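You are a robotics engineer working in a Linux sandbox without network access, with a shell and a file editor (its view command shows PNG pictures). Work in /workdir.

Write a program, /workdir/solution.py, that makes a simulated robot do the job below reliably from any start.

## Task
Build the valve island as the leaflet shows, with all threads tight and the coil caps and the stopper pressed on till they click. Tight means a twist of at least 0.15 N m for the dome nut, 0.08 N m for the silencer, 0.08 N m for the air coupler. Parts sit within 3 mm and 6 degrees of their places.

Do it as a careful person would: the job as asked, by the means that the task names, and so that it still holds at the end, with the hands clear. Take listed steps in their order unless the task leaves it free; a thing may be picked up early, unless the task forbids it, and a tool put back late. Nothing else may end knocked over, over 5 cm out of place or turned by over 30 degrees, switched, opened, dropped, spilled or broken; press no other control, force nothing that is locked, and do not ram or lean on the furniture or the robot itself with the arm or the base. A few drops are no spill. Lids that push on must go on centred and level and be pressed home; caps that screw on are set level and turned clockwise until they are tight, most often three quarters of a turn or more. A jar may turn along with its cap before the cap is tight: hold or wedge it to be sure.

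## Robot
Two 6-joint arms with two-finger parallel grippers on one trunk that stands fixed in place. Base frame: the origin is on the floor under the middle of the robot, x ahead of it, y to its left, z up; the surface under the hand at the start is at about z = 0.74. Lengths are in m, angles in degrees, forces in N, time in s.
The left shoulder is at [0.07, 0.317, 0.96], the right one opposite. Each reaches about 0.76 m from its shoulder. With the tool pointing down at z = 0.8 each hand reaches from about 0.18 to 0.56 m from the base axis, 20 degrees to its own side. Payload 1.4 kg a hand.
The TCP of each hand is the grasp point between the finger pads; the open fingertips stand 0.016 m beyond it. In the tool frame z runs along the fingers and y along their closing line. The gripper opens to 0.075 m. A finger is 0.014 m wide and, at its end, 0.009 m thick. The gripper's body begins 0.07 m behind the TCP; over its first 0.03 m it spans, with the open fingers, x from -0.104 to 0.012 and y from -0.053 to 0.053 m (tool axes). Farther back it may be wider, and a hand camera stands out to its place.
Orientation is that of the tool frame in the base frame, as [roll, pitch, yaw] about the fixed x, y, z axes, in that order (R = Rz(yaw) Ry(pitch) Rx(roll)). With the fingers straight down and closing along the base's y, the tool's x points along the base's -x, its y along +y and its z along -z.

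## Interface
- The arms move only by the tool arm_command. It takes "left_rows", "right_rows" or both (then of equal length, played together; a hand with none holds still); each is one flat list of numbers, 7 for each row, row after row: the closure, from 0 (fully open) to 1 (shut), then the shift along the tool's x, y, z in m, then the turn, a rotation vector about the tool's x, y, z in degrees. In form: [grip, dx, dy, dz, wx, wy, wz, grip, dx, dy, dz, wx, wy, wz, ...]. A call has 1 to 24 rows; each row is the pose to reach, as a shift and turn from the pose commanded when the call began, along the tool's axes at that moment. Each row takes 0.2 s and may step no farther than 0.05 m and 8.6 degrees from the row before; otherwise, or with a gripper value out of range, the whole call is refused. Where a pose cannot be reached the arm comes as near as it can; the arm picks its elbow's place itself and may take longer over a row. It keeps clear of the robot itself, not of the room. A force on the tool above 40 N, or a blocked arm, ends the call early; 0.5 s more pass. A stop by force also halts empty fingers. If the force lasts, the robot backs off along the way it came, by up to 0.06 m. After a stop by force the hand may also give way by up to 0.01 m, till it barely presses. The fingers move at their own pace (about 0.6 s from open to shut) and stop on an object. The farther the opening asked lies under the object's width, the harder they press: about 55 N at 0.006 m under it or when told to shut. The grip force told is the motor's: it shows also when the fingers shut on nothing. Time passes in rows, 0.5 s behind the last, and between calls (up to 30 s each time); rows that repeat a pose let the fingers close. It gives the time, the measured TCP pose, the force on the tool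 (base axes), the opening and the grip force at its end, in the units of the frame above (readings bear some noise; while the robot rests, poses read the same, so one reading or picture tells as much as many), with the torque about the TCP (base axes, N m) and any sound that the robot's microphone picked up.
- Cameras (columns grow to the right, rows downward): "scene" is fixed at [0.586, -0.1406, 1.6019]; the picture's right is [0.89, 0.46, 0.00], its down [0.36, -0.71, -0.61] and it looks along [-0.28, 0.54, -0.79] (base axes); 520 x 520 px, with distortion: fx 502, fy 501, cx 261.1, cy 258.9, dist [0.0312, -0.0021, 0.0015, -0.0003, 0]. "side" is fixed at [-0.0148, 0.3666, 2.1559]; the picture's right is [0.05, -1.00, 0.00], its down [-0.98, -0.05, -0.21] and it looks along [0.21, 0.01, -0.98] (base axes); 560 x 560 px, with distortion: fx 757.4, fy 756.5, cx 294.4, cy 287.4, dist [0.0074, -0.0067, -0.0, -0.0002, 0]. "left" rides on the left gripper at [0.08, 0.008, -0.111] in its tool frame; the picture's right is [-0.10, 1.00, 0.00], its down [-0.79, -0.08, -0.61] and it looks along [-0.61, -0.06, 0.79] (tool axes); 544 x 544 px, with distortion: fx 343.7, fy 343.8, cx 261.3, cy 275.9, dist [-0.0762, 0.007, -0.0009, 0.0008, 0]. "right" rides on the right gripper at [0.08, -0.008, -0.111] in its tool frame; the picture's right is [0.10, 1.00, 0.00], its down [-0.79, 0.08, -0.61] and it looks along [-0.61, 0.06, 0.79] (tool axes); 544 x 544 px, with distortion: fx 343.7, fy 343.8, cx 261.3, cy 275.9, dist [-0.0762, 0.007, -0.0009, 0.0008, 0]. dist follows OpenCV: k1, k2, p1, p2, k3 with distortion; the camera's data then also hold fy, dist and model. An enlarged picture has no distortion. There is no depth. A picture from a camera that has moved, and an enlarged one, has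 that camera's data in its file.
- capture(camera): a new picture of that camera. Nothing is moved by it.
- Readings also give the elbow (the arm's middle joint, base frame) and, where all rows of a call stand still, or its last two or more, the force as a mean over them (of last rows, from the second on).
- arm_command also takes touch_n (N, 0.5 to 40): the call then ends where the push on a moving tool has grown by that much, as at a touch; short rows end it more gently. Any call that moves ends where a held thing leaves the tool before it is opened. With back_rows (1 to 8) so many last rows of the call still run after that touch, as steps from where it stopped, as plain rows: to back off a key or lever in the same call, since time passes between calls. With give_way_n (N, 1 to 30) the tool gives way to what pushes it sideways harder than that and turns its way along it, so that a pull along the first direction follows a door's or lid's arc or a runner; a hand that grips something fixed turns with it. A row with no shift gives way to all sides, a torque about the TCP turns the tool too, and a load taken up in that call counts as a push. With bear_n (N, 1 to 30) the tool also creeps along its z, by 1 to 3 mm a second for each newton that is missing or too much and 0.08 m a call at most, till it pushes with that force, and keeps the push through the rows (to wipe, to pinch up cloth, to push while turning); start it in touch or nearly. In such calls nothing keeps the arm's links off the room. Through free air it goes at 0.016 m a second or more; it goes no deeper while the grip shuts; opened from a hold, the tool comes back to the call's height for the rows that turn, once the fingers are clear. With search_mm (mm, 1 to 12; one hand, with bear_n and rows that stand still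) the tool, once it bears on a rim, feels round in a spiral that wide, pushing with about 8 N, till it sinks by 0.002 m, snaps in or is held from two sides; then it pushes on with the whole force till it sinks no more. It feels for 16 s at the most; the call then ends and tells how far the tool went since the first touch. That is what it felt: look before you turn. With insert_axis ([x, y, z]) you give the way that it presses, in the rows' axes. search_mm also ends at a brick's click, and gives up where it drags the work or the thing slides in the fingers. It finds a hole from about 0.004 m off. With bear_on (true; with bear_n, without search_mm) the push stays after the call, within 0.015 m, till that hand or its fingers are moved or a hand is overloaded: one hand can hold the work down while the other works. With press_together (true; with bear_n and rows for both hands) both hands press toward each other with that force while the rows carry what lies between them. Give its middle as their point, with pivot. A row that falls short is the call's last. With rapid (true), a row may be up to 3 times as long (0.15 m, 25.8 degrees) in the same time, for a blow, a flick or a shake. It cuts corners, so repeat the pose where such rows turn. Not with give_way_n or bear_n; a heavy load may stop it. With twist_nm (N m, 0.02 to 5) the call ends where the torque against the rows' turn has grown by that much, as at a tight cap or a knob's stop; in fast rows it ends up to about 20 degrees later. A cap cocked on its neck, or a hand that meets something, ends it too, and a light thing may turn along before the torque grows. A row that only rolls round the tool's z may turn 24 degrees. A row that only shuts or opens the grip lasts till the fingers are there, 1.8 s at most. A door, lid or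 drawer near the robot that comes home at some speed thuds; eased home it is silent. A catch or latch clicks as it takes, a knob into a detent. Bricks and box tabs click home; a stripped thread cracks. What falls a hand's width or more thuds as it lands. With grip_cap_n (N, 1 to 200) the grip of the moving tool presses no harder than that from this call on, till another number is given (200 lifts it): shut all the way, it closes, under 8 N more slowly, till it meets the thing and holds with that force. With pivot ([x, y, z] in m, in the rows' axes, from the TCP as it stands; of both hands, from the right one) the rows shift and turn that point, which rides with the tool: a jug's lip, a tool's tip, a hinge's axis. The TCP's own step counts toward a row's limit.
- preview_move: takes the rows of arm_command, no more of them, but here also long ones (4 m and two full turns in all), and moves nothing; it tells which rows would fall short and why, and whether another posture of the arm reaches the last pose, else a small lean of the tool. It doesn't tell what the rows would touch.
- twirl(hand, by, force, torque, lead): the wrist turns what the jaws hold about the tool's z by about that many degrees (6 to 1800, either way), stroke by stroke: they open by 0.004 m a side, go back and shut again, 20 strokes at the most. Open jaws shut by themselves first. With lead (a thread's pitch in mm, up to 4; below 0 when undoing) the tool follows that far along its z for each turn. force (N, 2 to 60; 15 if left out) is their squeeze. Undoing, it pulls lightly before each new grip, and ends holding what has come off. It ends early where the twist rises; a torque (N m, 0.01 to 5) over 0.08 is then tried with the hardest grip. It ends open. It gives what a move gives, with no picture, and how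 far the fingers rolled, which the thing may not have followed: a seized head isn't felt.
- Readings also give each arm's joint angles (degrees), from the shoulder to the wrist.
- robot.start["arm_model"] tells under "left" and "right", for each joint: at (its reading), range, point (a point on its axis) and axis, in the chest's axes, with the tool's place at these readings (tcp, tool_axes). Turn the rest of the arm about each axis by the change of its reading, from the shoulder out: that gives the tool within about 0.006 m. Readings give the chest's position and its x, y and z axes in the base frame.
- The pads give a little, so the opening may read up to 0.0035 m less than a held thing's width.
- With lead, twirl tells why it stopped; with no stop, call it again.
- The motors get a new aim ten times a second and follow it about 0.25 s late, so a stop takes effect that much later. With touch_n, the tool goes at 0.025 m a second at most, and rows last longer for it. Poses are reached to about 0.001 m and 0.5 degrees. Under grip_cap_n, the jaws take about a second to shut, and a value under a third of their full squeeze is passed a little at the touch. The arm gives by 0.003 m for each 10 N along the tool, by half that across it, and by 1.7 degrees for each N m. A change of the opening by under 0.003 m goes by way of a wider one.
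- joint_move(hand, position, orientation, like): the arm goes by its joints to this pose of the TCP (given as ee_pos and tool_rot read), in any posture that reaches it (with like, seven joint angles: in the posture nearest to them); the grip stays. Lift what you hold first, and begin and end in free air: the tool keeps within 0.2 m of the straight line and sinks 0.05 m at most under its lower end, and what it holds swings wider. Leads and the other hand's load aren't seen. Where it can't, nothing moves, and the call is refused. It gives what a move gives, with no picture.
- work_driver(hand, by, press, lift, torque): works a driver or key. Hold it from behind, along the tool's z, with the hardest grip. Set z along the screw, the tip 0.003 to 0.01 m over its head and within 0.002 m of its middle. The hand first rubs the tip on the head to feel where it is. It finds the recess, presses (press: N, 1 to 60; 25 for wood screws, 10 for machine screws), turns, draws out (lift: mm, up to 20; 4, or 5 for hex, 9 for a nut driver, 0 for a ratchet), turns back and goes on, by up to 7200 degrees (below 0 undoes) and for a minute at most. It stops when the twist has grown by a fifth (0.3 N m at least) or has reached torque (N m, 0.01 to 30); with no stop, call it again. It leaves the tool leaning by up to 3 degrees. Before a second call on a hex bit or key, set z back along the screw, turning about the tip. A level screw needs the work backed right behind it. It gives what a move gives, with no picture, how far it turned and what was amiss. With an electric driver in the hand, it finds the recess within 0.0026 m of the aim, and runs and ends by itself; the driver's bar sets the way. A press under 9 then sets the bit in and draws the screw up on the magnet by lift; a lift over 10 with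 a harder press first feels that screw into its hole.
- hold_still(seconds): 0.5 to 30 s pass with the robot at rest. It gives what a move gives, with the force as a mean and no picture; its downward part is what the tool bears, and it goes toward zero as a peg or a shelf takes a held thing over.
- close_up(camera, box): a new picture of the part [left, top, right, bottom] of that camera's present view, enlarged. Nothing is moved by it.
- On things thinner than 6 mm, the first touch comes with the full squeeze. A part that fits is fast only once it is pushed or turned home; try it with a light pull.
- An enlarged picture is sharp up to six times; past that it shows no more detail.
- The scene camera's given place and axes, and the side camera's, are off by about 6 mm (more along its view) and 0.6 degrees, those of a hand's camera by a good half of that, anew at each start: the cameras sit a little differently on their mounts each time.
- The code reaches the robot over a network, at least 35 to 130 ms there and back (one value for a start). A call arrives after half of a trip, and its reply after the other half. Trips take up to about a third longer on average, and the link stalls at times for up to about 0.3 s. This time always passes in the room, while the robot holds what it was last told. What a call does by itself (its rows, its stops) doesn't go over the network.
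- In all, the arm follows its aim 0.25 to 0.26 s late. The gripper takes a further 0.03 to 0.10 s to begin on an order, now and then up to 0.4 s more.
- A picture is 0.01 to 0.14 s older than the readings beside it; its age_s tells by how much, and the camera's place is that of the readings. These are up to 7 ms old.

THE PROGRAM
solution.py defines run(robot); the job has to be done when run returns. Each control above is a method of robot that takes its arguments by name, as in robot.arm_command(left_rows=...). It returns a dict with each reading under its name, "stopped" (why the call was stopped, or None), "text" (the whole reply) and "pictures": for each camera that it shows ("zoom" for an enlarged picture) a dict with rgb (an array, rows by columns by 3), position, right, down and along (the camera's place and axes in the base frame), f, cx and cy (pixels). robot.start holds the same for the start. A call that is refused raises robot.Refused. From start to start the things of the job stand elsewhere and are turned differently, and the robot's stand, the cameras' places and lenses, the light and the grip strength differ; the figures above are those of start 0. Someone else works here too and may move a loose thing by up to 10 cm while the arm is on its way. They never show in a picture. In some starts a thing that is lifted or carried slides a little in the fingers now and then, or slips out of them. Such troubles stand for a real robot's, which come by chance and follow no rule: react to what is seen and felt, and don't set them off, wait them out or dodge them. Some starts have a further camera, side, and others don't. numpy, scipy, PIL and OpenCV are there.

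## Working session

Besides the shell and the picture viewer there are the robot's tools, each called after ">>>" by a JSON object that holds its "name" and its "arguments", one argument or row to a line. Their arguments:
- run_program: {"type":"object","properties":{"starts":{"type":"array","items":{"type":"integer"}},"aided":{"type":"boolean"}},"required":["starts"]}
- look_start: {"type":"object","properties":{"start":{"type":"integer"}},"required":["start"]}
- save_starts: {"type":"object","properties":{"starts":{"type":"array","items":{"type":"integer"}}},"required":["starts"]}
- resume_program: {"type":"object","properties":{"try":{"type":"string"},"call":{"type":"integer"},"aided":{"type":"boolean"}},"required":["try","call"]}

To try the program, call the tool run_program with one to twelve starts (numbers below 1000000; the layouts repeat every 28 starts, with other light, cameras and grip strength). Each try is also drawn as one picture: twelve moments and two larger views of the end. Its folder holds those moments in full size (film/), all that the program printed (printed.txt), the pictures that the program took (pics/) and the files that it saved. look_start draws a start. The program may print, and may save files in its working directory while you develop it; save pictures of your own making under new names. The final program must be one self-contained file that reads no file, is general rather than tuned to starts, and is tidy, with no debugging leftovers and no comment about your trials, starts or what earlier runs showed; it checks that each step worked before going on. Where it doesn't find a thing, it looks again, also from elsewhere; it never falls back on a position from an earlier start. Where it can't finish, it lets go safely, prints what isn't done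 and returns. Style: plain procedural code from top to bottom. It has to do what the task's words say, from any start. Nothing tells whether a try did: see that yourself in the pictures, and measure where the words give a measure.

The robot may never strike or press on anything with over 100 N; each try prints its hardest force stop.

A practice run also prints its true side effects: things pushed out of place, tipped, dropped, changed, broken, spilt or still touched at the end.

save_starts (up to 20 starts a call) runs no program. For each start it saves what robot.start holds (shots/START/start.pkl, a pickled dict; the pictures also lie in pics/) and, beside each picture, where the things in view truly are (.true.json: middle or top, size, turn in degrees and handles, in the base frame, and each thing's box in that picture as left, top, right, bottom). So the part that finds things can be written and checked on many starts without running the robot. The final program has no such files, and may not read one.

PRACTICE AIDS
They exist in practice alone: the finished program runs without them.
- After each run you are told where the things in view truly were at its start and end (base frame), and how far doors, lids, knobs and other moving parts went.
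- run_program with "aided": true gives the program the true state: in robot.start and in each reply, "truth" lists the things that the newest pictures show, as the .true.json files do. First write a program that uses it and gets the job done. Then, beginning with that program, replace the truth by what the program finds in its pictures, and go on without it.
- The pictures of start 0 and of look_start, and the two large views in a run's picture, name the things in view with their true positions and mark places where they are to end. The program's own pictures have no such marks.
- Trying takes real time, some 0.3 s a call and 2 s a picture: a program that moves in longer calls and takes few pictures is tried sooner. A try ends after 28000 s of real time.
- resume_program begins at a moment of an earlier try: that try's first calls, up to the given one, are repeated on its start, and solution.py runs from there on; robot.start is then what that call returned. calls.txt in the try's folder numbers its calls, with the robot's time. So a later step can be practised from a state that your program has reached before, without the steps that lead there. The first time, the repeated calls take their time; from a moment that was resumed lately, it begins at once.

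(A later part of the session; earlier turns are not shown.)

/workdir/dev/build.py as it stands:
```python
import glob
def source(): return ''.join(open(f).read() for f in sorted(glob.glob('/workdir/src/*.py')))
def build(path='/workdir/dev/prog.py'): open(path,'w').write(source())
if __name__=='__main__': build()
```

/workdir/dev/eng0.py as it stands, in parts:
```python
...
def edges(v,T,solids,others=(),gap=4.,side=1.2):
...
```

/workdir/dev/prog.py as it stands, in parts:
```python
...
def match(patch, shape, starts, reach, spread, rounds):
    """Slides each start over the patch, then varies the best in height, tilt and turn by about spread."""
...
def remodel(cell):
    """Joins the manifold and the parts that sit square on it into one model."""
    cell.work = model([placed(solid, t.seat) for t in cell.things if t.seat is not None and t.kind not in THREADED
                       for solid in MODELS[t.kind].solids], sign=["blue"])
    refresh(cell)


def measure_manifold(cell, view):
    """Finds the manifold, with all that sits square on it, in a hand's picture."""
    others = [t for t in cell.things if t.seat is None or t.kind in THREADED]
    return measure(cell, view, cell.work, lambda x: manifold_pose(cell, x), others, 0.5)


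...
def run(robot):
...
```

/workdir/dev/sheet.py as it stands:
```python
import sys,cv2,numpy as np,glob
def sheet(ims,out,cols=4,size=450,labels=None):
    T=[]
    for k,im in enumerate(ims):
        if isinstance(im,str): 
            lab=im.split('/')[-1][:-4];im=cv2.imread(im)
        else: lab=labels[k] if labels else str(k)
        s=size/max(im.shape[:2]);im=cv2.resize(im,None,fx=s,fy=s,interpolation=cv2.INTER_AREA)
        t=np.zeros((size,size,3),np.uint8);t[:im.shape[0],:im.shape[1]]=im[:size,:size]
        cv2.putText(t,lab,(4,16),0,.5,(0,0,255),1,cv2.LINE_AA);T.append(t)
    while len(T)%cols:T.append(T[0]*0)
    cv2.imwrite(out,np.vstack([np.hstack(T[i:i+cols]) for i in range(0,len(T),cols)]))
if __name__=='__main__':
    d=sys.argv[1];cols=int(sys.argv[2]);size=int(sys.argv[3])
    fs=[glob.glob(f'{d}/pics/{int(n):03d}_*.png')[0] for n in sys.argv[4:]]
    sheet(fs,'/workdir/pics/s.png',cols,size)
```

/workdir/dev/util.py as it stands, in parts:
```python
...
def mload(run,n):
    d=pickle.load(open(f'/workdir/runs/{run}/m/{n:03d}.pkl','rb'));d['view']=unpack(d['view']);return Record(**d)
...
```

```bash
cd /workdir; cat > dev/cpu.py <<'E'
import re,sys,collections
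tot=collections.Counter();n=collections.Counter()
for r in sys.argv[1:]:
    last=0;lw=0
    for l in open('/workdir/runs/%s/log.txt'%r):
        m=re.match(r'\[(\d+) (\d+)/(\d+)/(\d+)\]\s*(\S+)\s*(\S*)\s*(\S*)',l)
        if not m:continue
        c=int(m[4]);k=m[5]+(' '+m[7] if m[5]=='measure' else '')
        tot[k]+=c-last;n[k]+=1;last=c;lw=int(m[3])
    print(r,'cpu',last,'wall',lw)
N=len(sys.argv)-1
for k,v in tot.most_common(16):print('%-22s %6.0f s/run %5.0f calls/run'%(k,v/N,n[k]/N))
E
python dev/cpu.py 032_start58 032_start68 032_start74 032_start77 032_start79; cat src/l_mounting.py
```

```text
032_start58 cpu 1070 wall 6902
032_start68 cpu 672 wall 5234
032_start74 cpu 462 wall 4341
032_start77 cpu 661 wall 5047
032_start79 cpu 505 wall 4517
measure work              255 s/run   193 calls/run
plan                      109 s/run    30 calls/run
drive                      79 s/run   618 calls/run
STOCK                      50 s/run     9 calls/run
stroke                     38 s/run    67 calls/run
measure coil               21 s/run    32 calls/run
measure nut                16 s/run    48 calls/run
WORK                       16 s/run    31 calls/run
SWEEP                      13 s/run     0 calls/run
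measure valve              10 s/run    31 calls/run
measure silencer            9 s/run    23 calls/run
measure cap                 9 s/run    22 calls/run
measure gasket              9 s/run    29 calls/run
measure bar                 9 s/run    22 calls/run
release                     8 s/run     8 calls/run
no                          5 s/run     0 calls/run


# ---------------------------------------------------------------- fitting parts on the manifold

PRESSED = ("cap", "stopper")


def over_seat(cell, seat, height):
    """The tool's pose that holds the part at a height over a pose on the manifold."""
    return moved(manifold_pose(cell) @ seat, UP * height) @ inverse(held_pose(cell))


def seat_error(cell, seat, x=None):
    """How the followed part lies off a pose on the manifold, along and about the manifold's axes."""
    return unshift(pose(p=-seat[:3, 3]) @ inverse(manifold_pose(cell, x)) @ part_pose(cell, x) @ inverse(pose(seat[:3, :3])))


def look_at_seat(cell, thing, whole=False):
    """Measures the manifold and the held part in one picture, after a wider one if asked."""
    if whole:
        thing.pose = part_pose(cell)
        find_work(cell, shoot(cell, cell.holder))
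    view = view_part(cell, cell.holder, thing, max(0.045 - MODELS[thing.kind].radius, 0.012))
    if not measure_manifold(cell, view) and not whole:
        find_work(cell, shoot(cell, cell.holder))
    find_in_hand(cell, view, thing)


def enter(cell, plan, seat):
    """Lowers the held part onto its pins or stud, or into its hole; where it lands beside them, it hops and tries again."""
    hand, thing, entry, dip = plan.hand, plan.thing, seat.entry, max(6 * MM + seat.rest / 3, 0.28 * seat.entry)
    cell.tried.append(over_seat(cell, plan.seat, 0))
    arrive(cell, hand, over_seat(cell, plan.seat, entry), 22 * MM, without=[thing])
    loosen_grip(cell, 0.3 * MM)
    look_at_seat(cell, thing, True)
    sight = (inverse(manifold_pose(cell)) @ (part_pose(cell) - camera_pose(cell, hand)))[:3, 3] * [1, 1, 0]
    goal = moved(plan.seat, seat.lead * sight / norm(sight))
    for attempt in range(10):
        if pose_costs(cell, hand, over_seat(cell, goal, seat.rest + 2 * MM)[None], cell.arms[hand].width, obstacles(cell, [thing])) == np.inf:
            raise RuntimeError(f"the {thing.kind} has slid too far in the fingers")
        if attempt or norm(seat_error(cell, goal)[:2]) > 6 * MM or norm(seat_error(cell, goal)[3:]) > 4 * DEG:
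            arrive(cell, hand, over_seat(cell, goal, entry), 8 * MM, without=[thing])
        else:
            close_in(cell, hand, over_seat(cell, goal, entry), 9 * MM)
        look_at_seat(cell, thing)
        close_in(cell, hand, over_seat(cell, goal, entry), -dip, False)
        loosen_manifold(cell, 0.7 * MM)
        loosen_grip(cell, 0.3 * MM)
        look_at_seat(cell, thing)
        height = seat_error(cell, goal)[2]
        if thing.kind in THREADED and not seat.rest < height < entry and (height < entry or cell.arms[hand].force[2] > 2):
            learn(cell, lambda x: seat_error(cell, goal, x)[2:3] - np.clip(height, seat.rest, entry), np.eye(1) / (0.4 * MM) ** 2)
        error = seat_error(cell, goal)
        sunk = error[2] < max(entry - dip / 2, (entry + seat.rest) / 2) + 1.5 * MM * (thing.kind == "nut")
        if sunk and norm(error[:2]) < (1.7 * MM if thing.kind == "nut" else 2.5 * MM):
            learn(cell, lambda x: seat_error(cell, plan.seat, x)[:2], np.eye(2) / (0.4 * MM) ** 2)
            thing.seat, thing.fast = moved(plan.seat, UP * seat.rest), False
            return
        glide(cell, hand, [moved(tool_pose(cell, hand), UP * (entry + 10 * MM - error[2]))], last=0.01)
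        loosen_manifold(cell, 0.7 * MM)
    raise RuntimeError(f"the {thing.kind} does not go onto its seat")


def clicked(cell):
    """Whether a catch was heard to take, and not to give again."""
    return max(cell.sounds.rfind("snap"), cell.sounds.rfind("click")) > cell.sounds.rfind("pop")


def press_home(cell, hand, goal, forces):
    """Presses down at a pose ever harder till a click is heard, and eases off."""
    for force in forces:
        if not clicked(cell):
            bear_down(cell, hand, goal, force)
    bear_down(cell, hand, tool_pose(cell, hand), 0)


def push_top(cell, thing):
    """Presses on a part that stands on its seat with the shut fingertips; gives the hand that did it."""
    top = MODELS[thing.kind].corners[:, 2].max() / MM
    stroke = plan_stroke(cell, thing, site((0, 0, top), 0, 0, top), STROKE_STEP, None)
    hover_seated(cell, stroke.hand, thing, stroke.grip, stroke.site)
    work_fingers(cell, stroke.hand, 0, 30)
    reach_grip(cell, stroke.hand, moved(thing.pose @ stroke.grip, 4 * MM * UP), stroke.site)
    press_home(cell, stroke.hand, thing.pose @ stroke.grip, (7, 12, 18, 25))
    glide(cell, stroke.hand, [backed_off(thing.pose @ stroke.grip, 25 * MM)], last=0.015)
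    work_fingers(cell, stroke.hand, 30 * MM)
    return stroke.hand


def check_seat(cell, hand, thing, seat):
    """Looks, from elsewhere too, whether a part that was let go sits on its seat; one that does not is loose again."""
    loosen_manifold(cell, 1.5 * MM)
    goal, thing.seat = pose(thing.seat[:3, :3], seat.pose[:3, 3]), None
    remodel(cell)
    doubt = np.array([0.7 * MM, 0.7 * MM, 1.5 * MM, 2 * DEG, 2 * DEG, (8 if thing.kind in THREADED else 2) * DEG])
    for attempt in range(3):
        thing.pose = manifold_pose(cell) @ goal
        view = shoot(cell, hand) if hand and not attempt else look_at(cell, middle_of(thing), (0.16, 0.22))
        if view is None:
            continue
        find_work(cell, view)
        for scale in (1, 3):
            set_part(cell, manifold_pose(cell) @ goal, scale * doubt)
            if measure_part(cell, view_part(cell, view.hand, thing, 0.012), thing):
                centred = learn(cell, lambda x: seat_error(cell, goal, x)[:2], np.eye(2) / (0.6 * MM) ** 2, limit=16) < 16
                error = seat_error(cell, goal)
                if centred and error[2] < (1.5 if thing.kind == "gasket" else 2.2) * MM and norm(error[3:5]) < 5 * DEG:
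                    thing.seat = goal
                    return remodel(cell)
                cell.handled = None
                break
    thing.fast = False
    raise RuntimeError(f"the {thing.kind} does not sit right")


# ---------------------------------------------------------------- screwing
#
# A part is run down its thread in long strokes, till the twist rises. Then it is gripped anew,
# and turned on slowly till the twist is well over the one asked.

STROKE_STEP = 10 * DEG
PITCH = 1 * MM
TIGHT = {"nut": 0.15, "silencer": 0.08, "coupler": 0.08}
TURNING_SITES = {"nut": site((0, 0, 5.5), 90, 10, 3.5, 55),
                 "silencer": site((0, 0, 28), 90, 14, 21, 55),
                 "coupler": site((0, 0, 34), 90, 21.8, 26, 55)}


def stroke_costs(cell, hand, thing, start, width):
    """The cost of each pose of a clockwise turn about a part from a tool pose, with shut and with open fingers."""
    poses = np.array([spun(start, -k * STROKE_STEP, thing.pose[:3, 3]) for k in range(36)])
    columns = obstacles(cell, [thing])
    return [pose_costs(cell, hand, poses, width + margin, columns) for margin in (4 * MM, 10 * MM)]


def longest_stroke(shut, wide, most):
    """The merit and the angle of the best stroke from the first of some poses."""
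    ahead = np.arange(1, int(most / STROKE_STEP + 1.5))
    angles = ahead * STROKE_STEP
    merits = angles * max(1, 2 / most) - 0.35 / angles - np.cumsum(np.where(shut[ahead] < 3, 0.06 * shut[ahead] ** 2, np.inf)) - 0.4 * wide[ahead]
    return merits.max(), angles[merits.argmax()] * np.isfinite(merits.max())


def plan_stroke(cell, thing, place, most, last_hand):
    """The best stroke on a seated part, a nut being gripped by its flats: the hand, its pose in the part's frame and the angle."""
    best = Record(merit=-np.inf)
    for hand, tilt in itertools.product(working_hands(cell), np.array([0, 15, 28, 40, -12]) * DEG):
        start = thing.pose @ grasp_at(place, 1, tilt)
        shut, wide = stroke_costs(cell, hand, thing, start, place.width)
        for k in range(0, 36, 6 if thing.kind == "nut" else 1):
            merit, angle = longest_stroke(np.roll(shut, -k), np.roll(wide, -k), most)
            first = spun(start, -k * STROKE_STEP, thing.pose[:3, 3])
            merit -= 0.6 * wide[k] + 1.2 * abs(tilt) + 0.3 * (hand != last_hand) + 0.5 * repeat_costs(cell, first)
            if merit > best.merit:
                best = Record(merit=merit, hand=hand, site=place, grip=inverse(thing.pose) @ first, angle=angle)
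    if best.merit == -np.inf:
        raise RuntimeError(f"no hand has room to work on the {thing.kind}")
    return best


def hover_seated(cell, hand, thing, grip, place):
    """Brings the open fingers over a part that is on the manifold; grip is the tool's pose in the part's frame."""
    for attempt in range(3):
        goal = thing.pose @ grip
        arrive(cell, hand, goal, depth_of(thing, goal) + 8 * MM, best_opening(cell, thing, goal, place.width))
        view = shoot(cell, hand, middle_of(thing), 0.055)
        if not measure_manifold(cell, view):
            find_work(cell, shoot(cell, hand))
        set_part(cell, thing.pose, np.array([0.3 * MM, 0.3 * MM, 0.5 * MM, 0.5 * DEG, 0.5 * DEG, 8 * DEG]))
        if thing.kind == "nut" and measure_part(cell, view, thing):
            thing.seat = spun(thing.seat, seat_error(cell, thing.seat)[5])
        refresh(cell)
        gap = unshift(inverse(goal) @ thing.pose @ grip)
        if norm(gap[:3]) < 7 * MM and norm(gap[3:]) < 12 * DEG:
            break


def grip_seated(cell, hand, thing, grip, place):
    cell.tried.append(thing.pose @ grip)
    hover_seated(cell, hand, thing, grip, place)
    reach_grip(cell, hand, thing.pose @ grip, place, 3.5 * MM if thing.kind == "nut" else 6 * MM)
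    shut_on(cell, hand, thing, place)
    cell.tried.pop()
    set_part(cell, thing.pose, np.full(6, 0.5 * MM))
    reframe_part(cell, hand)


def twist_on(cell, hand, angle, twist):
    """Turns the held part on from where the robot's aim stands, so that nothing shifts sideways; tells whether the twist rose that much."""
    tool, axis, n = tool_pose(cell, hand), part_pose(cell)[:3, 3], int(angle / (2.5 * DEG)) + 1
    steps = [unshift(inverse(tool) @ spun(tool, -angle * min(k + 1, n) / n, axis)) for k in range(n + 1)]
    rows = [float(x) for step in steps for x in (1, *step[:3], *step[3:] / DEG)]
    reply = cell.robot.arm_command(**{hand + "_rows": rows}, twist_nm=float(twist))
    take_readings(cell, reply)
    lose_aim(cell, hand)
    return "torque" in (reply["stopped"] or "")


def turn_held(cell, hand, thing, angle, pace, twist, again=0.0):
    """Turns the held part clockwise about its own axis, bearing lightly on it; tells whether the twist rose that much.

    With again, the twist has to rise a second time within that further angle.
    """
    n, start = int(angle / pace) + 1, tool_pose(cell, hand)
    poses = np.array([spun(start, -angle * k / n, part_pose(cell)[:3, 3]) for k in range(n + 1)])
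    lean = np.clip(np.diff(joints_for(cell, hand, poses), axis=0) / PRESLIDING, -1, 1)
    postures = list(joints_for(cell, hand, poses[1:], lean))
    risen = drive(cell, hand, [row(q, push=np.r_[-2 * UP, 0, 0, 0]) for q in postures + postures[-1:]], False, twist_nm=float(twist))
    if risen and again:
        risen = twist_on(cell, hand, again, twist)
    turned = (0.5 - unshift(tool_pose(cell, hand) @ inverse(start))[5]) % (2 * np.pi) - 0.5
    thing.seat = moved(spun(thing.seat, seat_error(cell, thing.seat)[5]), -UP * PITCH * turned / (2 * np.pi))
    return risen


def start_thread(cell, hand, thing):
    """Gives the part its first turn, and feels by a light pull whether its thread has caught."""
    angle = longest_stroke(*stroke_costs(cell, hand, thing, tool_pose(cell, hand), cell.arms[hand].width), 150 * DEG)[1]
    height = tool_pose(cell, hand)[2, 3]
    turn_held(cell, hand, thing, max(angle, 30 * DEG), 7 * DEG, 0.2)
    if cell.arms[hand].force[2] > -2.5:
        bear_down(cell, hand, moved(tool_pose(cell, hand), 3 * MM * UP), -3)
    if tool_pose(cell, hand)[2, 3] > height + 5 * MM:
        thing.seat = None
        raise RuntimeError(f"the thread of the {thing.kind} has not caught")
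    let_go(cell, hand, thing)


def screw_in(cell, hand, thing, seat):
    """Turns a part in its thread, stroke by stroke, till it is tight; gives the hand that did it."""
    snug, tight, pulls = False, False, 0
    for attempt in range(50):
        loosen_manifold(cell, 2 * MM)
        refresh(cell)
        left = (thing.seat - seat.pose)[2, 3] / PITCH * 2 * np.pi
        stroke = plan_stroke(cell, thing, TURNING_SITES[thing.kind], (80 if snug else 240) * DEG, hand)
        hand = stroke.hand
        grip_seated(cell, hand, thing, stroke.grip, stroke.site)
        if snug:
            twist = TIGHT[thing.kind] * np.clip(2.2 - 0.1 * pulls, 1.1, 1.45)
            tight = turn_held(cell, hand, thing, 0.7 * stroke.angle, 2.5 * DEG, twist, 0.3 * stroke.angle)
            tight &= left < 300 * DEG or pulls > 1
            snug, pulls = left - stroke.angle < 300 * DEG, pulls + 1
        else:
            snug = turn_held(cell, hand, thing, stroke.angle, 7 * DEG, 0.15 if left - stroke.angle > 300 * DEG else 0.065)
            snug |= left - stroke.angle < -300 * DEG
        thing.seat[2, 3] = max(thing.seat[2, 3], seat.pose[2, 3] - PITCH)
        let_go(cell, hand, thing)
        if tight:
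            return hand
    raise RuntimeError(f"the {thing.kind} does not come tight")
```

```bash
cd /workdir; cat src/d_vision.py; sed -n 1,213p src/h_looking.py
```

```text
# ---------------------------------------------------------------- pictures

STUFFS = {name: k for k, name in enumerate(COLOURS)}
SHADE_BINS = np.array([[-2.8, 1.2, 32], [-2.0, 3.6, 56], [-3.0, 3.6, 56]])
CHROMA_KNEE = 0.12


def colour_table():
    """For each stuff and each binned colour: how well it fits, from 0 to 1 for the stuff that fits best."""
    axes = [low + (np.arange(n) + 0.5) * (high - low) / n for low, high, n in SHADE_BINS]
    colours = np.stack(np.meshgrid(*axes, indexing="ij"), -1).reshape(-1, 3)
    density = np.zeros((len(COLOURS), len(colours)), np.float32)
    for k, clusters in enumerate(COLOURS.values()):
        for weight, *numbers in clusters:
            root = np.zeros((3, 3))
            root[np.tril_indices(3)] = numbers[3:]
            offset = (colours - numbers[:3]) @ np.linalg.inv(root).T
            density[k] += weight / np.diag(root).prod() * (1 + (offset ** 2).sum(1) / 8) ** -5.5
    return density / np.maximum(density.max(0), 1e-3)


FITS = colour_table()
LOG_FITS = np.log(FITS + 0.03)


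def shades(rgb, table_colour):
    """Brightness and two hues of each pixel, as measured against the table's colour."""
    u = np.log((np.asarray(rgb, np.float32) / np.float32(table_colour)) + 0.06) - np.float32(np.log(1.06))
    return np.stack([u.mean(-1), np.arcsinh((u[..., 0] - u[..., 1]) / CHROMA_KNEE),
                     np.arcsinh((u[..., 1] - u[..., 2]) / CHROMA_KNEE)], -1)


def colour_codes(rgb, table_colour):
    low, high, n = SHADE_BINS.T.astype(np.float32)
    k = np.clip((shades(rgb, table_colour) - low) / (high - low) * n, 0, n - 1).astype(np.int32)
    return (k[..., 0] * int(n[1]) + k[..., 1]) * int(n[2]) + k[..., 2]


def view_of(picture):
    """A picture with its camera: pose in the base frame, lens, and a mask of the pixels to pass over."""
    u, _, vt = np.linalg.svd(np.array([picture["right"], picture["down"], picture["along"]]).T)
    rgb = np.ascontiguousarray(picture["rgb"], np.uint8)
    return Record(pose=pose(u @ vt, picture["position"]), rgb=rgb, hidden=np.zeros(rgb.shape[:2], np.uint8),
                  f=np.array([picture["f"], picture.get("fy", picture["f"])]), c=np.array([picture["cx"], picture["cy"]]),
                  dist=np.array(picture.get("dist", np.zeros(5)), float), table=None)


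def project(view, points):
    """Pixels of points given in the camera's frame."""
    z = np.maximum(points[..., 2], 1e-2)
    x, y = points[..., 0] / z, points[..., 1] / z
    if view.dist.any():
        k1, k2, p1, p2, k3 = view.dist
        r = np.minimum(x * x + y * y, 2.0)
        gain = 1 + r * (k1 + r * (k2 + r * k3))
        x, y = x * gain + p1 * 2 * x * y + p2 * (r + 2 * x * x), y * gain + p1 * (r + 2 * y * y) + p2 * 2 * x * y
    return np.clip(np.stack([x, y], -1) * view.f + view.c, -2e4, 2e4)


def pixels_of(view, points):
    return project(view, apply(inverse(view.pose), points))


def rays_of(view, pixels):
    """Unit rays through pixels, in the camera's frame."""
    plain = ((np.asarray(pixels, float).reshape(-1, 2) - view.c) / view.f).reshape(-1, 1, 2)
    rays = np.c_[cv2.undistortPoints(plain, np.eye(3), view.dist).reshape(-1, 2), np.ones(len(plain))]
    return rays / norm(rays)[:, None]


def on_level(view, pixels, height):
    """Where the rays through pixels meet a level plane."""
    rays = rays_of(view, pixels) @ view.pose[:3, :3].T
    return view.pose[:3, 3] + rays * ((height - view.pose[2, 3]) / np.minimum(rays[:, 2:], -1e-3))


def in_sight(view, pixels, border=0):
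    rows, columns = view.hidden.shape
    inside = (pixels >= border).all(-1) & (pixels < [columns - 1 - border, rows - 1 - border]).all(-1)
    x, y = np.clip(pixels[..., 0], 0, columns - 1), np.clip(pixels[..., 1], 0, rows - 1)
    return inside & (view.hidden[y.astype(int), x.astype(int)] == 0)


def sample(image, pixels):
    pixels = pixels.astype(np.float32)
    return cv2.remap(image, pixels[..., 0], pixels[..., 1], cv2.INTER_LINEAR, borderMode=cv2.BORDER_REPLICATE)


def cut_out(view, low, high, scale):
    """The part of a view between two pixels, at another scale; what lies outside of it is masked."""
    size = tuple(int(n) for n in np.maximum(np.ceil((high - low) * scale), 2))
    warp = np.c_[np.eye(2) * scale, -low * scale]
    first = np.clip(low - 8, 0, np.array(view.hidden.shape[::-1]) - 2).astype(int)
    last = np.maximum(high + 8, first + 2).astype(int)
    rgb = view.rgb[first[1]:last[1], first[0]:last[0]]
    if scale < 0.8:
        rgb = cv2.GaussianBlur(rgb, (0, 0), 0.4 / scale)
    rgb = cv2.warpAffine(rgb, np.c_[np.eye(2) * scale, (first - low) * scale], size, borderMode=cv2.BORDER_REPLICATE)
    hidden = cv2.warpAffine(view.hidden, warp, size, flags=cv2.INTER_NEAREST, borderValue=1)
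    return Record(pose=view.pose, rgb=rgb, hidden=hidden, f=view.f * scale, c=(view.c - low) * scale,
                  dist=view.dist, table=view.table)


def paint(canvas, view, shape, T, value=None):
    """Draws a model at the pose T, each pixel holding the number of its stuff."""
    T = inverse(view.pose) @ T
    points = apply(T, shape.points)
    if points[:, 2].max() < 0.02:
        return canvas
    pixels = np.round(project(view, points) * 16).astype(np.int32)
    eye = -T[:3, 3] @ T[:3, :3]
    in_front = shape.parting[..., :3] @ eye > shape.parting[..., 3]
    for i in np.argsort(-in_front.sum(1)):
        solid = shape.solids[i]
        outline = cv2.convexHull(pixels[shape.ends[i]:shape.ends[i + 1]])
        cv2.fillConvexPoly(canvas, outline, value or STUFFS[solid.stuff], cv2.LINE_8, 4)
        for k, (owner, _, on_top) in enumerate(shape.rims if len(solid.holes) and not value else (), len(shape.solids)):
            if owner == i and (eye[2] > solid.z1 if on_top else eye[2] < solid.z0):
                cv2.fillConvexPoly(canvas, pixels[shape.ends[k]:shape.ends[k + 1]], STUFFS["hole"], cv2.LINE_8, 4)
    return canvas


def paint_things(view, things):
    canvas = np.zeros(view.hidden.shape, np.uint8)
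    low = lambda thing: apply(thing.pose, MODELS[thing.kind].corners)[:, 2].min()
    for thing in sorted(things, key=lambda t: 20 * low(t) - norm(t.pose[:3, 3] - view.pose[:3, 3])):
        shape = MODELS[thing.kind]
        middle = apply(inverse(view.pose) @ thing.pose, shape.middle)
        reach = 2.5 * shape.radius * view.f[0] / max(middle[2], 0.01)
        pixel = project(view, middle)
        if (pixel > -reach).all() and (pixel < np.array(canvas.shape[::-1]) + reach).all():
            paint(canvas, view, shape, thing.pose)
    return canvas


# ---------------------------------------------------------------- matching a model by its colours

def evidence_near(view, shape, middle, reach, others, extra=0.0):
    """A patch round a place, with each pixel's vote for each stuff as against what is known to be there."""
    at = apply(inverse(view.pose), middle)
    per_metre = view.f[0] * norm(at) / max(at[2], 0.02) ** 2
    scale = min(1.5, np.clip(shape.radius / (1.3 * MM), 17, 60) / (shape.radius * per_metre))
    half = (1.15 * shape.radius + reach + extra) * per_metre + 5 / scale
    centre, size = project(view, at), np.array(view.hidden.shape[::-1])
    slack = reach * per_metre + 5 / scale
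    patch = cut_out(view, np.clip(centre - half, -slack, size), np.clip(centre + half, 0, size + slack), scale)
    codes = colour_codes(patch.rgb, patch.table)
    known = paint_things(patch, others)
    plain = np.maximum(LOG_FITS[STUFFS["table"], codes], LOG_FITS[STUFFS["floor"], codes] - 1)
    votes = LOG_FITS[:, codes] - np.where(known > 0, np.maximum(LOG_FITS[known, codes], plain), plain) - 0.6
    votes = np.where(known > 0, np.maximum(votes, -1.0), votes)
    votes[:, patch.hidden > 0] = -0.1
    patch.votes, patch.codes, patch.known, patch.per_metre = votes.astype(np.float32), codes, known, per_metre * scale
    return patch


def slide(patch, shape, T, reach):
    """The best place for a pose within some pixels of where it is; gives the votes won and the pose."""
    rows, columns = patch.hidden.shape
    canvas = paint(np.zeros((rows, columns), np.uint8), patch, shape, T)
    canvas[:reach] = canvas[-reach:] = canvas[:, :reach] = canvas[:, -reach:] = 0
    inside = np.flatnonzero(canvas)
    if not len(inside):
        return -1e9, T
    stride = 1 + reach // 7
    dx, dy = (grid.ravel() for grid in np.meshgrid(*[np.arange(-(reach // stride), reach // stride + 1) * stride] * 2))
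    cells = canvas.ravel()[inside].astype(np.int32) * (rows * columns) + inside
    thin = 1 + len(cells) * len(dx) // 150000 * 2
    scores = patch.votes.ravel()[cells[::thin] + (dy * columns + dx)[:, None]].sum(1) * thin
    k = scores.argmax()
    if dx[k] or dy[k]:
        middle = apply(T, shape.middle)
        T = moved(T, on_level(patch, pixels_of(patch, middle) + [dx[k], dy[k]], middle[2])[0] - middle)
    return float(scores[k]), T


def match(patch, shape, starts, reach, spread, rounds):
    """Slides each start over the patch, then varies the best in height, tilt and turn by about spread."""
    score, T = max((slide(patch, shape, T, max(int(reach * patch.per_metre), 2)) for T in starts), key=lambda r: r[0])
    score, T = slide(patch, shape, T, 2)
    random = np.random.default_rng(0)
    spread, total = np.asarray(spread, float), np.zeros(4)
    toll = 0.01 * abs(score)
    for k in range(rounds):
        step = random.normal(size=4) * (random.random(4) < 0.6) * 0.7 * 0.15 ** (k / rounds)
        middle = apply(T, shape.middle)
        rise, *angles = step * spread
        ray = middle - patch.pose[:3, 3]
        trial = pose(p=middle + ray * rise / min(ray[2], -0.3 * norm(ray))) @ shift([0, 0, 0, *angles]) @ moved(T, -middle)
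        won, trial = slide(patch, shape, trial, 2)
        if won - toll * ((total + step) ** 2).sum() > score - toll * (total ** 2).sum():
            score, T, total = won, trial, total + step
    return score, T


def judge(patch, shape, T):
    """How much of a model is in plain view, how well its colours fit, and how far they spill past its outline.

    Steel mirrors the table, so less is asked of it; the bar or a gasket may lie on wood.
    """
    canvas = paint(np.zeros(patch.hidden.shape, np.uint8), patch, shape, T)
    whole = cv2.contourArea(cv2.convexHull(pixels_of(patch, apply(T, shape.corners)).astype(np.float32)))
    fits = np.minimum(FITS[canvas, patch.codes] * np.where(canvas == STUFFS["steel"], 4, 1), 1)
    covered = (patch.known > 0) & (FITS[patch.known, patch.codes] >= fits)
    covered |= (canvas == STUFFS["wood"]) & (FITS[STUFFS["black"], patch.codes] + FITS[STUFFS["green"], patch.codes] > 0.3)
    open_ = (canvas > 0) & (patch.hidden == 0) & ~covered
    if open_.sum() < 12:
        return Record(seen=0.0, fit=0.0, spill=1.0, worth=0.0)
    kernel = np.ones((3, 3), np.uint8)
    ring = (cv2.dilate(canvas, kernel, iterations=4) > 0) & (cv2.dilate(canvas, kernel, iterations=1) == 0)
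    spill = (patch.votes[STUFFS[shape.sign[0]]][ring] > 1.5).mean() if ring.any() else 0.0
    votes = patch.votes[(canvas[canvas > 0],) + np.nonzero(canvas)].sum()
    return Record(seen=open_.sum() / max(whole, (canvas > 0).sum()), fit=np.sqrt(fits[open_]).mean(), spill=spill,
                  worth=votes / (patch.per_metre * MM) ** 2)


# ---------------------------------------------------------------- fitting a model to edges

def cast(bodies, rays):
    """Depth, and (body, solid, face) of what each ray hits. A body is (pose in the camera's frame, solids)."""
    depth, label = np.full(len(rays), np.inf), np.full((len(rays), 3), -1)
    for i, (T, solids) in enumerate(bodies):
        eye, directions = -T[:3, 3] @ T[:3, :3], rays @ T[:3, :3]
        for j, solid in enumerate(solids):
            to_middle = solid.middle - eye
            clear = to_middle @ to_middle - solid.radius ** 2
            k = np.flatnonzero(directions @ to_middle > np.sqrt(clear)) if clear > 0 else np.arange(len(rays))
            if not len(k):
                continue
            facing = directions[k] @ solid.normals.T
            t = (solid.offsets - solid.normals @ eye) / np.where(facing == 0, 1e-12, facing)
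            entries = np.where(facing < 0, t, -np.inf)
            face, near = entries.argmax(1), entries.max(1)
            hit = (near < np.where(facing >= 0, t, np.inf).min(1)) & (near > 0) & (near < depth[k])
            if solid.round is not None:
                face = np.minimum(face, 2)
            for x, y, r, floor in solid.holes:
                top = norm(eye[:2] + directions[k, :2] * t[:, :1] - [x, y]) < r
                bottom = (norm(eye[:2] + directions[k, :2] * t[:, 1:2] - [x, y]) < r) & (floor <= solid.z0)
                face = np.where((top & (face == 0)) | (bottom & (face == 1)), 99, face)
                hit &= ~(top & bottom)
            k = k[hit]
            depth[k] = near[hit]
            label[k] = np.c_[np.full(len(k), i), np.full(len(k), j), face[hit]]
    return depth, label


def outline(solid, eye, step):
    """Points, with their tangents, on all lines of a solid that may show as edges."""
    lines, circles = [], []
    if solid.round is None:
        for k in range(len(solid.a)):
            lines += [(solid.a[k - 1], solid.a[k]), (solid.b[k - 1], solid.b[k]), (solid.a[k], solid.b[k])]
    else:
        x, y, r0, r1 = solid.round
        circles += [(x, y, r0, solid.z0), (x, y, r1, solid.z1)]
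        at_eye = r0 + (r1 - r0) * (eye[2] - solid.z0) / (solid.z1 - solid.z0)
        half = np.arccos(np.clip(at_eye / (np.hypot(eye[0] - x, eye[1] - y) + 1e-9), -0.999, 0.999))
        for angle in np.arctan2(eye[1] - y, eye[0] - x) + np.array([-half, half]):
            c, s = np.cos(angle), np.sin(angle)
            lines.append((np.array([x + r0 * c, y + r0 * s, solid.z0]), np.array([x + r1 * c, y + r1 * s, solid.z1])))
    for x, y, r, floor in solid.holes:
        circles += [(x, y, r, z) for z in (solid.z1, solid.z0)[:1 + (floor <= solid.z0)]]
    points, tangents = [], []
    for a, b in lines:
        n = max(int(norm(b - a) / step), 1)
        points.append(a + (b - a) * ((np.arange(n) + 0.5) / n)[:, None])
        tangents.append(np.tile((b - a) / norm(b - a), (n, 1)))
    for x, y, r, z in circles:
        rim = circle(max(int(2 * np.pi * r / step), 10))
        points.append(np.c_[(x, y) + r * rim, np.full(len(rim), z)])
        tangents.append(np.c_[-rim[:, 1], rim[:, 0], np.zeros(len(rim))])
    return np.vstack(points), np.vstack(tangents)


def visible_edges(view, T, solids, others, count=None):
    """The edge points of a model that the camera should see, each with the stuff on its two sides."""
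    eye = inverse(T)[:3, 3]
    parts = [outline(s, eye, 4 * norm(eye - s.middle) / view.f[0]) for s in solids[:count]]
    owner = np.concatenate([np.full(len(p), j) for j, (p, _) in enumerate(parts)])
    points, tangents = np.vstack([p for p, _ in parts]), np.vstack([t for _, t in parts])
    seen = apply(T, points)
    pixels = project(view, seen)
    keep = (seen[:, 2] > 0.02) & in_sight(view, pixels, 3)
    if keep.sum() < 8:
        return None
    points, tangents, owner, seen, pixels = (a[keep] for a in (points, tangents, owner, seen, pixels))
    along = project(view, apply(T, points + 1e-4 * tangents)) - pixels
    across = np.c_[-along[:, 1], along[:, 0]] / (norm(along)[:, None] + 1e-12)
    aside = across * np.maximum(1.2, 2.5e-4 * view.f[0] / seen[:, 2])[:, None]
    depth, label = cast([(T, solids), *others], rays_of(view, np.vstack([pixels - aside, pixels + aside])))
    depth, label = depth.reshape(2, -1), label.reshape(2, -1, 3)
    own = (label[..., 0] == 0) & (label[..., 1] == owner)
    nearest = norm(seen) - 2 * MM
    bulge = np.array([0 if s.round is None else s.round[2] / 2 for s in solids])[owner]
    keep = (label[0] != label[1]).any(1) & own.any(0) & (own | (depth > nearest)).all(0) & (depth > nearest - bulge).all(0)
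    if keep.sum() < 8:
        return None
    flip = ~own[0] | (own[1] & (label[0, :, 2] > label[1, :, 2]))
    across[flip] *= -1
    outer = np.where(flip[:, None], label[0], label[1])
    stuffs = np.array([STUFFS[s.stuff] for s in solids] + [0])
    hole = (outer[:, 0] == 0) & (outer[:, 2] == 99)
    same = (outer[:, 0] == 0) & (stuffs[np.where(outer[:, 0] == 0, outer[:, 1], -1)] == stuffs[owner])
    return Record(points=points[keep], pixels=pixels[keep], across=across[keep], stuff=stuffs[owner][keep],
                  hole=hole[keep], same=same[keep])


def find_steps(view, edges, reach):
    """Looks across each edge for steps in colour, and rates them by their strength and by the stuff inside."""
    offsets = np.arange(-reach - 3, reach + 3.01, 0.5)
    line = edges.pixels[:, None] + offsets[None, :, None] * edges.across[:, None]
    along = np.c_[edges.across[:, 1], -edges.across[:, 0]][:, None]
    image = view.rgb.astype(np.float32)
    colours = sum(sample(image, line + k * along) for k in (-1, 0, 1)) / 3
    change = colours[:, 8:-4] - colours[:, 4:-8]
    strength = norm(change) / (colours[:, 6:-6].mean(2) * 0.25 + 0.2 * np.mean(view.table))
    strength *= ~edges.hole[:, None] | (change.sum(2) < 0)
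    before, here, after = strength[:, :-2], strength[:, 1:-1], strength[:, 2:]
    fine = np.clip(0.5 * (before - after) / np.minimum(before - 2 * here + after, -1e-6), -0.5, 0.5)
    fits = np.sqrt(FITS[edges.stuff[:, None], colour_codes(colours, view.table)])
    inside, outside = fits[:, 2:-12], fits[:, 12:-2]
    likely = (0.2 + 0.8 * inside) * np.where(edges.same[:, None], 1, 1 - 0.6 * outside)
    edges.at = offsets[7:-7] + fine / 2
    edges.score = ((here > before) & (here >= after)) * here ** 2 / (here ** 2 + 0.09) * np.sqrt(np.minimum(here, 2) / 2) * likely
    return edges


def fit_edges(view, T, solids, others, prior, start, blur, count=None):
    """Moves a model (pose T in the camera's frame) onto the picture's edges, held by a prior about start.

    Gives the pose, the information and pull of the edges there, and the share of edges that were found.
    """
    for blurs in ([blur] * 3 + [blur * 0.7] * 3, np.geomspace(max(blur * 0.6, 1), 1, 6), [1, 0.8, 0.8, 0.8]):
        edges = visible_edges(view, T, solids, others, count)
        if edges is None:
            return None
        find_steps(view, edges, int(2.5 * blurs[0]) + 1)
        misfit = lambda x: ((project(view, apply(T @ shift(x), edges.points)) - edges.pixels) * edges.across).sum(1)
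        x, home = np.zeros(6), unshift(inverse(T) @ start)
        J = slope(misfit, x)
        for sigma in blurs:
            gaps = edges.at - misfit(x)[:, None]
            votes = edges.score * np.exp(-0.5 * (gaps / sigma) ** 2)
            total = votes.sum(1)
            gap, found = (votes * gaps).sum(1) / (total + 1e-9), total / (total + 0.1)
            weight = found * np.where(edges.hole, 2, 1) / sigma ** 2 / 4
            H, pull = J.T @ (J * weight[:, None]), J.T @ (weight * gap)
            step = np.linalg.solve(H + prior, pull + prior @ (home - x))
            x += step
        T = T @ shift(x)
    return Record(pose=T, H=H, pull=pull - H @ step, quality=np.average(found, weights=0.05 + (edges.hole | ~edges.same)), support=found.sum(), edges=edges)


# ---------------------------------------------------------------- taking pictures

SCENE_ZOOM = 3


def hide_robot(cell, view, own=None):
    """Masks the platform and the arms in a view, and the gripper of the hand that took it."""
    for tile in PLATFORM_TILES:
        if apply(inverse(view.pose), tile.corners)[:, 2].min() > 0.01:
            paint(view.hidden, view, tile, np.eye(4), 1)
    for hand, arm in cell.arms.items():
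        if hand == own:
            mask = paint(np.zeros_like(view.hidden), view, model(gripper(arm.width)), tool_pose(cell, hand), 1)
            view.hidden |= cv2.dilate(mask, np.ones((3, 3), np.uint8), iterations=int(view.f[0] / 170))
            continue
        centres, radii = arm_balls(hand, arm.q)
        seen = apply(inverse(view.pose), centres)
        for point, pixel, radius in zip(seen, project(view, seen), radii):
            if point[2] > 0.3 * norm(point):
                cv2.circle(view.hidden, tuple(int(n) for n in pixel), int(radius * view.f[0] / point[2]), 1, -1)


def allow_for_exposure(view, things):
    """Scales a view's table colour to the brightness of the table and the plate in it."""
    small = cut_out(view, np.zeros(2), np.array(view.hidden.shape, float), 0.2)
    known, shade = paint_things(small, things), shades(small.rgb, view.table)
    plate = known == STUFFS["alu"]
    grey = (small.hidden == 0) & (abs(shade[..., 1:]) < 0.7).all(-1) & ((known == 0) | plate) & (shade[..., 0] > -0.7)
    if grey.sum() > 500:
        view.table = view.table * np.exp(np.percentile((shade[..., 0] - 0.25 * plate)[grey], 65))


def bench_colour(cell, view):
    """The table's colour in a view, from the places round the manifold, or None."""
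    places = table_places(cell.bench, (-0.4, 0.4), (-0.09, 0.25), 0.01)
    return table_colour(view, places[gap_to(obstacles(cell, cell.things[1:]), places) > 0.02])


def shoot(cell, hand, middle=None, radius=0.0):
    """A picture from a hand's camera: its whole view, or an enlarged one of a ball."""
    lens = cell.lenses[hand]
    if middle is None:
        view = view_of(cell.robot.capture(camera=hand)["pictures"][hand])
    else:
        size = len(lens.rgb)
        seen = apply(inverse(camera_pose(cell, hand)), middle)
        half = np.clip(radius * lens.f[0] * norm(seen) / max(seen[2], 0.02) ** 2, size / 12, size / 2)
        centre = np.clip(project(lens, seen), half, size - half)
        view = view_of(cell.robot.close_up(camera=hand, box=[*map(float, centre - half), *map(float, centre + half)])["pictures"]["zoom"])
    view.pose, view.hand = camera_pose(cell, hand), hand
    hide_robot(cell, view, hand)
    colour = bench_colour(cell, view) if middle is None else None
    lens.tables += [] if colour is None else [colour]
    colours = np.array(lens.tables or cell.lenses["scene"].tables)
    view.table = np.median(colours / colours.mean(1)[:, None], 0) * np.median(colours.mean(1))
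    if colour is not None:
        view.table *= np.clip(colour.mean() / view.table.mean(), 0.7, 1.4)
    else:
        allow_for_exposure(view, cell.things)
    return view


def piece_together(lens, tiles):
    """Joins enlarged pictures; each has its own exposure, and is matched to the others where they overlap."""
    size = (SCENE_ZOOM * len(lens.rgb),) * 2
    f, c = lens.f[[0, 0]] * SCENE_ZOOM, lens.c * SCENE_ZOOM
    rgb, filled = np.zeros((*size, 3), np.float16), np.zeros(size, bool)
    gain = 1.0
    for tile in sorted(tiles, key=lambda tile: norm(tile.c - len(tile.rgb) / 2)):
        warp = np.c_[np.diag(f / tile.f), c - f / tile.f * tile.c]
        colours = cv2.warpAffine(tile.rgb, warp, size)
        inside = cv2.warpAffine(np.pad(np.ones(np.array(tile.hidden.shape) - 4, np.uint8), 2), warp, size, flags=cv2.INTER_NEAREST) > 0
        shared = inside & filled & (colours[..., 1] > 40) & (colours[..., 1] < 225)
        if shared.sum() > 200:
            gain = np.median(rgb[shared, 1].astype(np.float32) / colours[shared, 1])
        rgb[inside & ~filled] = colours[inside & ~filled] * gain
        filled |= inside
    return Record(pose=lens.pose, rgb=np.minimum(rgb + 0.5, 255).astype(np.uint8), hidden=(~filled).astype(np.uint8),
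                  f=f, c=c, dist=np.zeros(5), hand=None)


def scene_view(cell, places):
    """One large picture from the scene camera, pieced together from enlarged ones that show the places."""
    lens = cell.lenses["scene"]
    size = len(lens.rgb)
    side = size / SCENE_ZOOM + 5
    pixels = pixels_of(lens, places)
    pixels = pixels[in_sight(lens, pixels)]
    steps = lambda span: np.linspace(span.min(), max(span.max() - side, span.min()), int(np.ptp(span) / (side - 5)) + 1)
    tiles = []
    for top in steps(pixels[:, 1]):
        span = pixels[(pixels[:, 1] >= top) & (pixels[:, 1] <= top + side), 0]
        for left in steps(span) if len(span) else ():
            corner = np.minimum([left, top], size - side)
            reply = cell.robot.close_up(camera="scene", box=[*map(float, corner), *map(float, corner + side)])
            tiles.append(view_of(reply["pictures"]["zoom"]))
    view = piece_together(lens, tiles)
    hide_robot(cell, view)
    view.table = bench_colour(cell, view)
    lens.tables.append(view.table)
    return view


def table_places(T, xs, ys, step=0.02):
    """A grid of points on the table, in the frame T."""
    grid = np.stack(np.meshgrid(np.arange(xs[0], xs[1] + MM, step), np.arange(ys[0], ys[1] + MM, step), [0]), -1)
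    return apply(T, grid.reshape(-1, 3))


# ---------------------------------------------------------------- measuring

def likely_poses(shape, T, doubt):
    """Poses strewn along those main axes of a pose's doubt that are too wide for one fit to edges."""
    size = np.repeat([1, min(shape.radius, 0.05)], 3)
    spreads, axes = np.linalg.eigh(doubt * np.outer(size, size))
    return [T @ shift(k * np.sqrt(spread) * axis / size) for spread, axis in zip(spreads, axes.T)
            if spread > (1.5 * MM) ** 2 for k in (-1.6, -0.8, 0.8, 1.6)]


def colour_guess(view, shape, T, others, shifts, turns):
    """The pose near T whose colours fit best; shifts and turns (about the base axes) tell how far off T may be."""
    reach = 3 * shifts + 1.5 * turns.max() * min(shape.radius, 0.05)
    patch = evidence_near(view, shape, apply(T, shape.middle), reach, others)
    step = max(3 * MM / shape.radius, 2 * DEG)
    n = int(2.5 * turns[2] / step) if shape.symmetry != ROUND else 0
    starts = [spun(T, k * step, apply(T, shape.middle)) for k in range(-n, n + 1)]
    return match(patch, shape, starts, reach, [min(shifts, 0.01), *np.minimum(turns, [0.15, 0.15, step])], 40)[1]


def measure(cell, view, shape, place, others=(), least=0.4, count=None):
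    """Finds a model in a hand's picture near the pose place(x), and corrects the filter by it.

    Gives the edge fit, or None where its quality is under least. With count, only so many solids are sought.
    """
    def seen(x):
        return inverse(camera_pose(cell, view.hand, x)) @ place(x)

    def fit_from(start, error):
        scale = 6 / (error * per_metre)
        start = to_camera @ start
        if scale < 0.8 and not count:
            small = cut_out(view, np.zeros(2), np.array(view.hidden.shape, float), scale)
            start = getattr(fit_edges(small, start, shape.solids, bodies, prior, expected, 6), "pose", start)
        return fit_edges(view, start, shape.solids, bodies, prior, expected, np.clip(error * per_metre, 2, 7), count)

    view.pose = camera_pose(cell, view.hand)
    to_camera = inverse(view.pose)
    T, expected, doubt = place(cell.x), seen(cell.x), doubt_of(cell, seen)
    prior, per_metre = np.linalg.inv(doubt), view.f[0] / max(norm(apply(expected, shape.middle)), 0.14)
    bodies = [(to_camera @ t.pose, MODELS[t.kind].solids) for t in others if in_front(view, t)]
    shifts = np.sqrt(np.diag(doubt)[:3].max())
    turns = np.sqrt(np.diag(T[:3, :3] @ doubt[3:, 3:] @ T[:3, :3].T))
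    error = shifts + 0.5 * turns.max() * min(shape.radius, 0.05)
    fits = [fit_from(T, min(error, 2 * MM + 0.01 * shape.radius))]
    if count and error > 1.5 * MM:
        fits += [fit_from(moved(T, view.pose[:3, :2] @ step * 1.3 * shifts), error) for step in itertools.product(range(-2, 3), repeat=2)]
    elif error > 2.5 * MM:
        fits.append(fit_from(colour_guess(view, shape, T, others, shifts, turns), 0.6 * MM + 0.015 * shape.radius))
        if max(fit.quality if fit else 0 for fit in fits) < least + 0.2:
            fits += [fit_from(start, 1.5 * MM) for start in likely_poses(shape, T, doubt)]
    fit = max(filter(None, fits), key=lambda fit: fit.quality, default=None)
    if fit is None or fit.quality < least or learn_fit(cell, seen, fit, 45) > 45:
        return None
    view.pose = camera_pose(cell, view.hand)
    refresh(cell)
    return fit


def in_front(view, thing):
    """Whether a thing may show in a view."""
    seen, radius = apply(inverse(view.pose), middle_of(thing)), MODELS[thing.kind].radius
    border = 1.5 * radius * view.f[0] / max(seen[2], 0.01)
    pixel = project(view, seen)
    return thing.kind != "leaflet" and seen[2] > -radius and (pixel > -border).all() and (pixel < len(view.rgb) + border).all()


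def refresh(cell):
    """Puts the manifold, and all that is mounted on it, where the filter has it."""
    for thing in cell.things:
        if thing.seat is not None:
            thing.pose = manifold_pose(cell) @ thing.seat


def remodel(cell):
    """Joins the manifold and the parts that sit square on it into one model."""
    cell.work = model([placed(solid, t.seat) for t in cell.things if t.seat is not None and t.kind not in THREADED
                       for solid in MODELS[t.kind].solids], sign=["blue"])
    refresh(cell)


def measure_manifold(cell, view):
    """Finds the manifold, with all that sits square on it, in a hand's picture."""
    others = [t for t in cell.things if t.seat is None or t.kind in THREADED]
    return measure(cell, view, cell.work, lambda x: manifold_pose(cell, x), others, 0.5)


def find_work(cell, view):
    """Measures the manifold, allowing for ever larger shifts if it isn't where it was."""
    for doubt in (0, 3 * MM, 12 * MM):
        loosen_manifold(cell, doubt)
        if measure_manifold(cell, view):
            return
    raise RuntimeError("the manifold is not where it was")


def measure_fingers(cell, hand):
    """Shows the filter where the fingertips stand in the hand's picture."""
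    width = cell.arms[hand].width
    view = shoot(cell, hand, apply(tool_pose(cell, hand), np.array([0, 0, 8 * MM])), width / 2 + 0.018)
    view.hidden[:] = 0
    return measure(cell, view, model(gripper(width)), lambda x: tool_pose(cell, hand, x), count=2)
```

```bash
cd /workdir; sed -n 1,40p dev/util.py | cut -c1-220; cat > dev/t.py <<'E'
from top import *
import cProfile,pstats,glob,time
fs=sorted(glob.glob('/workdir/runs/032_start74/m/*_work.jpg'))[10::14]
ds=[mload('032_start74',int(f.split('/')[-1][:3])) for f in fs]
print(type(ds[0]),len(ds))
def go():
    for d in ds:
        c,v=d.cell,d.view
        remodel(c)
        t=time.process_time();r=measure_manifold(c,v);print('%.2f'%(time.process_time()-t),len(c.work.solids),v.rgb.shape,r and round(r.quality,2),r and len(r.edges.points))
cProfile.run('go()','/tmp/p')
pstats.Stats('/tmp/p').sort_stats('tottime').print_stats(14)
E
OMP_NUM_THREADS=1 python dev/t.py 2>&1 | cut -c1-170
```

```text
import sys,pickle,json,time,glob,os;sys.path.insert(0,'/workdir/dev')
import build;build.build()
from prog import *
import prog
from sheet import sheet
np.set_printoptions(precision=2,suppress=True,linewidth=170)
KIND={'valve manifold':'manifold','valve gasket':'gasket','air valve':'valve','solenoid coil':'coil','clamp bar':'bar','coil cap':'cap','dome nut':'nut','silencer':'silencer','air coupler':'coupler'}
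def tthing(t):
    k=KIND[t['name']];m=MODELS[k];R=turn(2,t['yaw']*DEG);p=np.array(t['centre'])-R@m.middle;p[2]=t['foot_top_z'][0];return Record(kind=k,pose=pose(R,p),tilt=t['tilt'],centre=np.array(t['centre']),seat=None)
def truth(k):
    out={}
    for f in glob.glob(f'/workdir/shots/{k%28}/pics/*.true.json'):
        for t in json.load(open(f))['things']:
            if t['name'] in KIND:out[tuple(t['centre'])]=tthing(t)
    return sorted(out.values(),key=lambda t:t.kind!='manifold')
def overlay(v,things,k=1,text=True):
    im=cv2.resize(v.rgb[:,:,::-1],None,fx=k,fy=k,interpolation=cv2.INTER_CUBIC);u=Record(**vars(v));u.f=v.f*k;u.c=(v.c+.5)*k-.5
    for t in things:
        c=paint(np.zeros(im.shape[:2],np.uint8),u,MODELS[t.kind],t.pose);e=(cv2.dilate(c,np.ones((2,2)))!=cv2.erode(c,np.ones((2,2))));im[e]=(255,0,255)
        if text and e.any():
            p=pixels_of(u,middle_of(t));r=getattr(t,'rating',None);cv2.putText(im,t.kind+('' if r is None else ' %d/%d'%(r.fit*100,r.spill*100)),(int(p[0])+8,int(p[1])-8),0,.5,(0,255,255),1,cv2.LINE_AA)
    return im
def show_edges(v,e,k=1):
    im=cv2.resize(v.rgb[:,:,::-1],None,fx=k,fy=k,interpolation=cv2.INTER_CUBIC)
    for p in e.pixels: cv2.circle(im,tuple(int(round(((x+.5)*k-.5)*16)) for x in p),10,(0,0,255),-1,cv2.LINE_AA,4)
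    return im
sys.modules['prog']=prog
def unpack(u):
    v=Record(**vars(u));v.rgb=cv2.imdecode(u.rgb,1);v.hidden=cv2.imdecode(u.hidden,0);return v
def mload(run,n):
    d=pickle.load(open(f'/workdir/runs/{run}/m/{n:03d}.pkl','rb'));d['view']=unpack(d['view']);return Record(**d)
def fit_image(v,fit,k=1):
    im=cv2.resize(v.rgb[:,:,::-1],None,fx=k,fy=k,interpolation=cv2.INTER_CUBIC)
    if fit is not None:
        for p in project(v,apply(fit.pose,fit.edges.points)):cv2.circle(im,tuple(int(round(((x+.5)*k-.5)*16)) for x in p),11,(255,0,255),-1,cv2.LINE_AA,4)
    return im
def pfile(f):
    p=json.load(open(f[:-3]+'json'));p['rgb']=cv2.imread(f)[:,:,::-1];return view_of(p)
def mosaic(run):
    lens=pfile(f'/workdir/runs/{run}/pics/000_scene.png');tiles=[]
<class 'types.SimpleNamespace'> 12
0.39 22 (544, 544, 3) 0.84 583
0.40 24 (544, 544, 3) 0.81 759
0.50 29 (544, 544, 3) 0.79 891
0.45 38 (544, 544, 3) 0.8 733
1.26 38 (544, 544, 3) 0.77 927
1.88 38 (544, 544, 3) 0.71 937
0.53 38 (544, 544, 3) 0.61 663
0.65 44 (544, 544, 3) 0.63 1054
0.70 48 (544, 544, 3) 0.67 1221
3.82 50 (544, 544, 3) 0.64 494
3.66 50 (544, 544, 3) 0.64 408
1.49 50 (544, 544, 3) 0.74 524
Mon Dec 21 19:54:42 2026    /tmp/p

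         4547806 function calls (4547789 primitive calls) in 18.078 seconds

   Ordered by: internal time
   List reduced from 262 to 14 due to restriction <14>

   ncalls  tottime  percall  cumtime  percall filename:lineno(function)
      129    2.130    0.017    3.428    0.027 /workdir/dev/prog.py:589(cast)
   144875    1.892    0.000    1.892    0.000 {method 'reduce' of 'numpy.ufunc' objects}
     5841    1.733    0.000    6.000    0.001 /workdir/dev/prog.py:618(outline)
       12    0.674    0.056    2.012    0.168 /workdir/dev/prog.py:220(model)
    77167    0.449    0.000    1.374    0.000 /workdir/dev/prog.py:70(norm)
   395518    0.400    0.000    0.400    0.000 {built-in method numpy.array}
      129    0.348    0.003    1.652    0.013 /workdir/dev/prog.py:679(find_steps)
      387    0.343    0.001    0.343    0.001 {remap}
    14633    0.308    0.000    0.961    0.000 /workdir/dev/prog.py:175(circle)
     3405    0.295    0.000    0.952    0.000 /workdir/dev/prog.py:55(unshift)
       43    0.247    0.006   12.718    0.296 /workdir/dev/prog.py:699(fit_edges)
```

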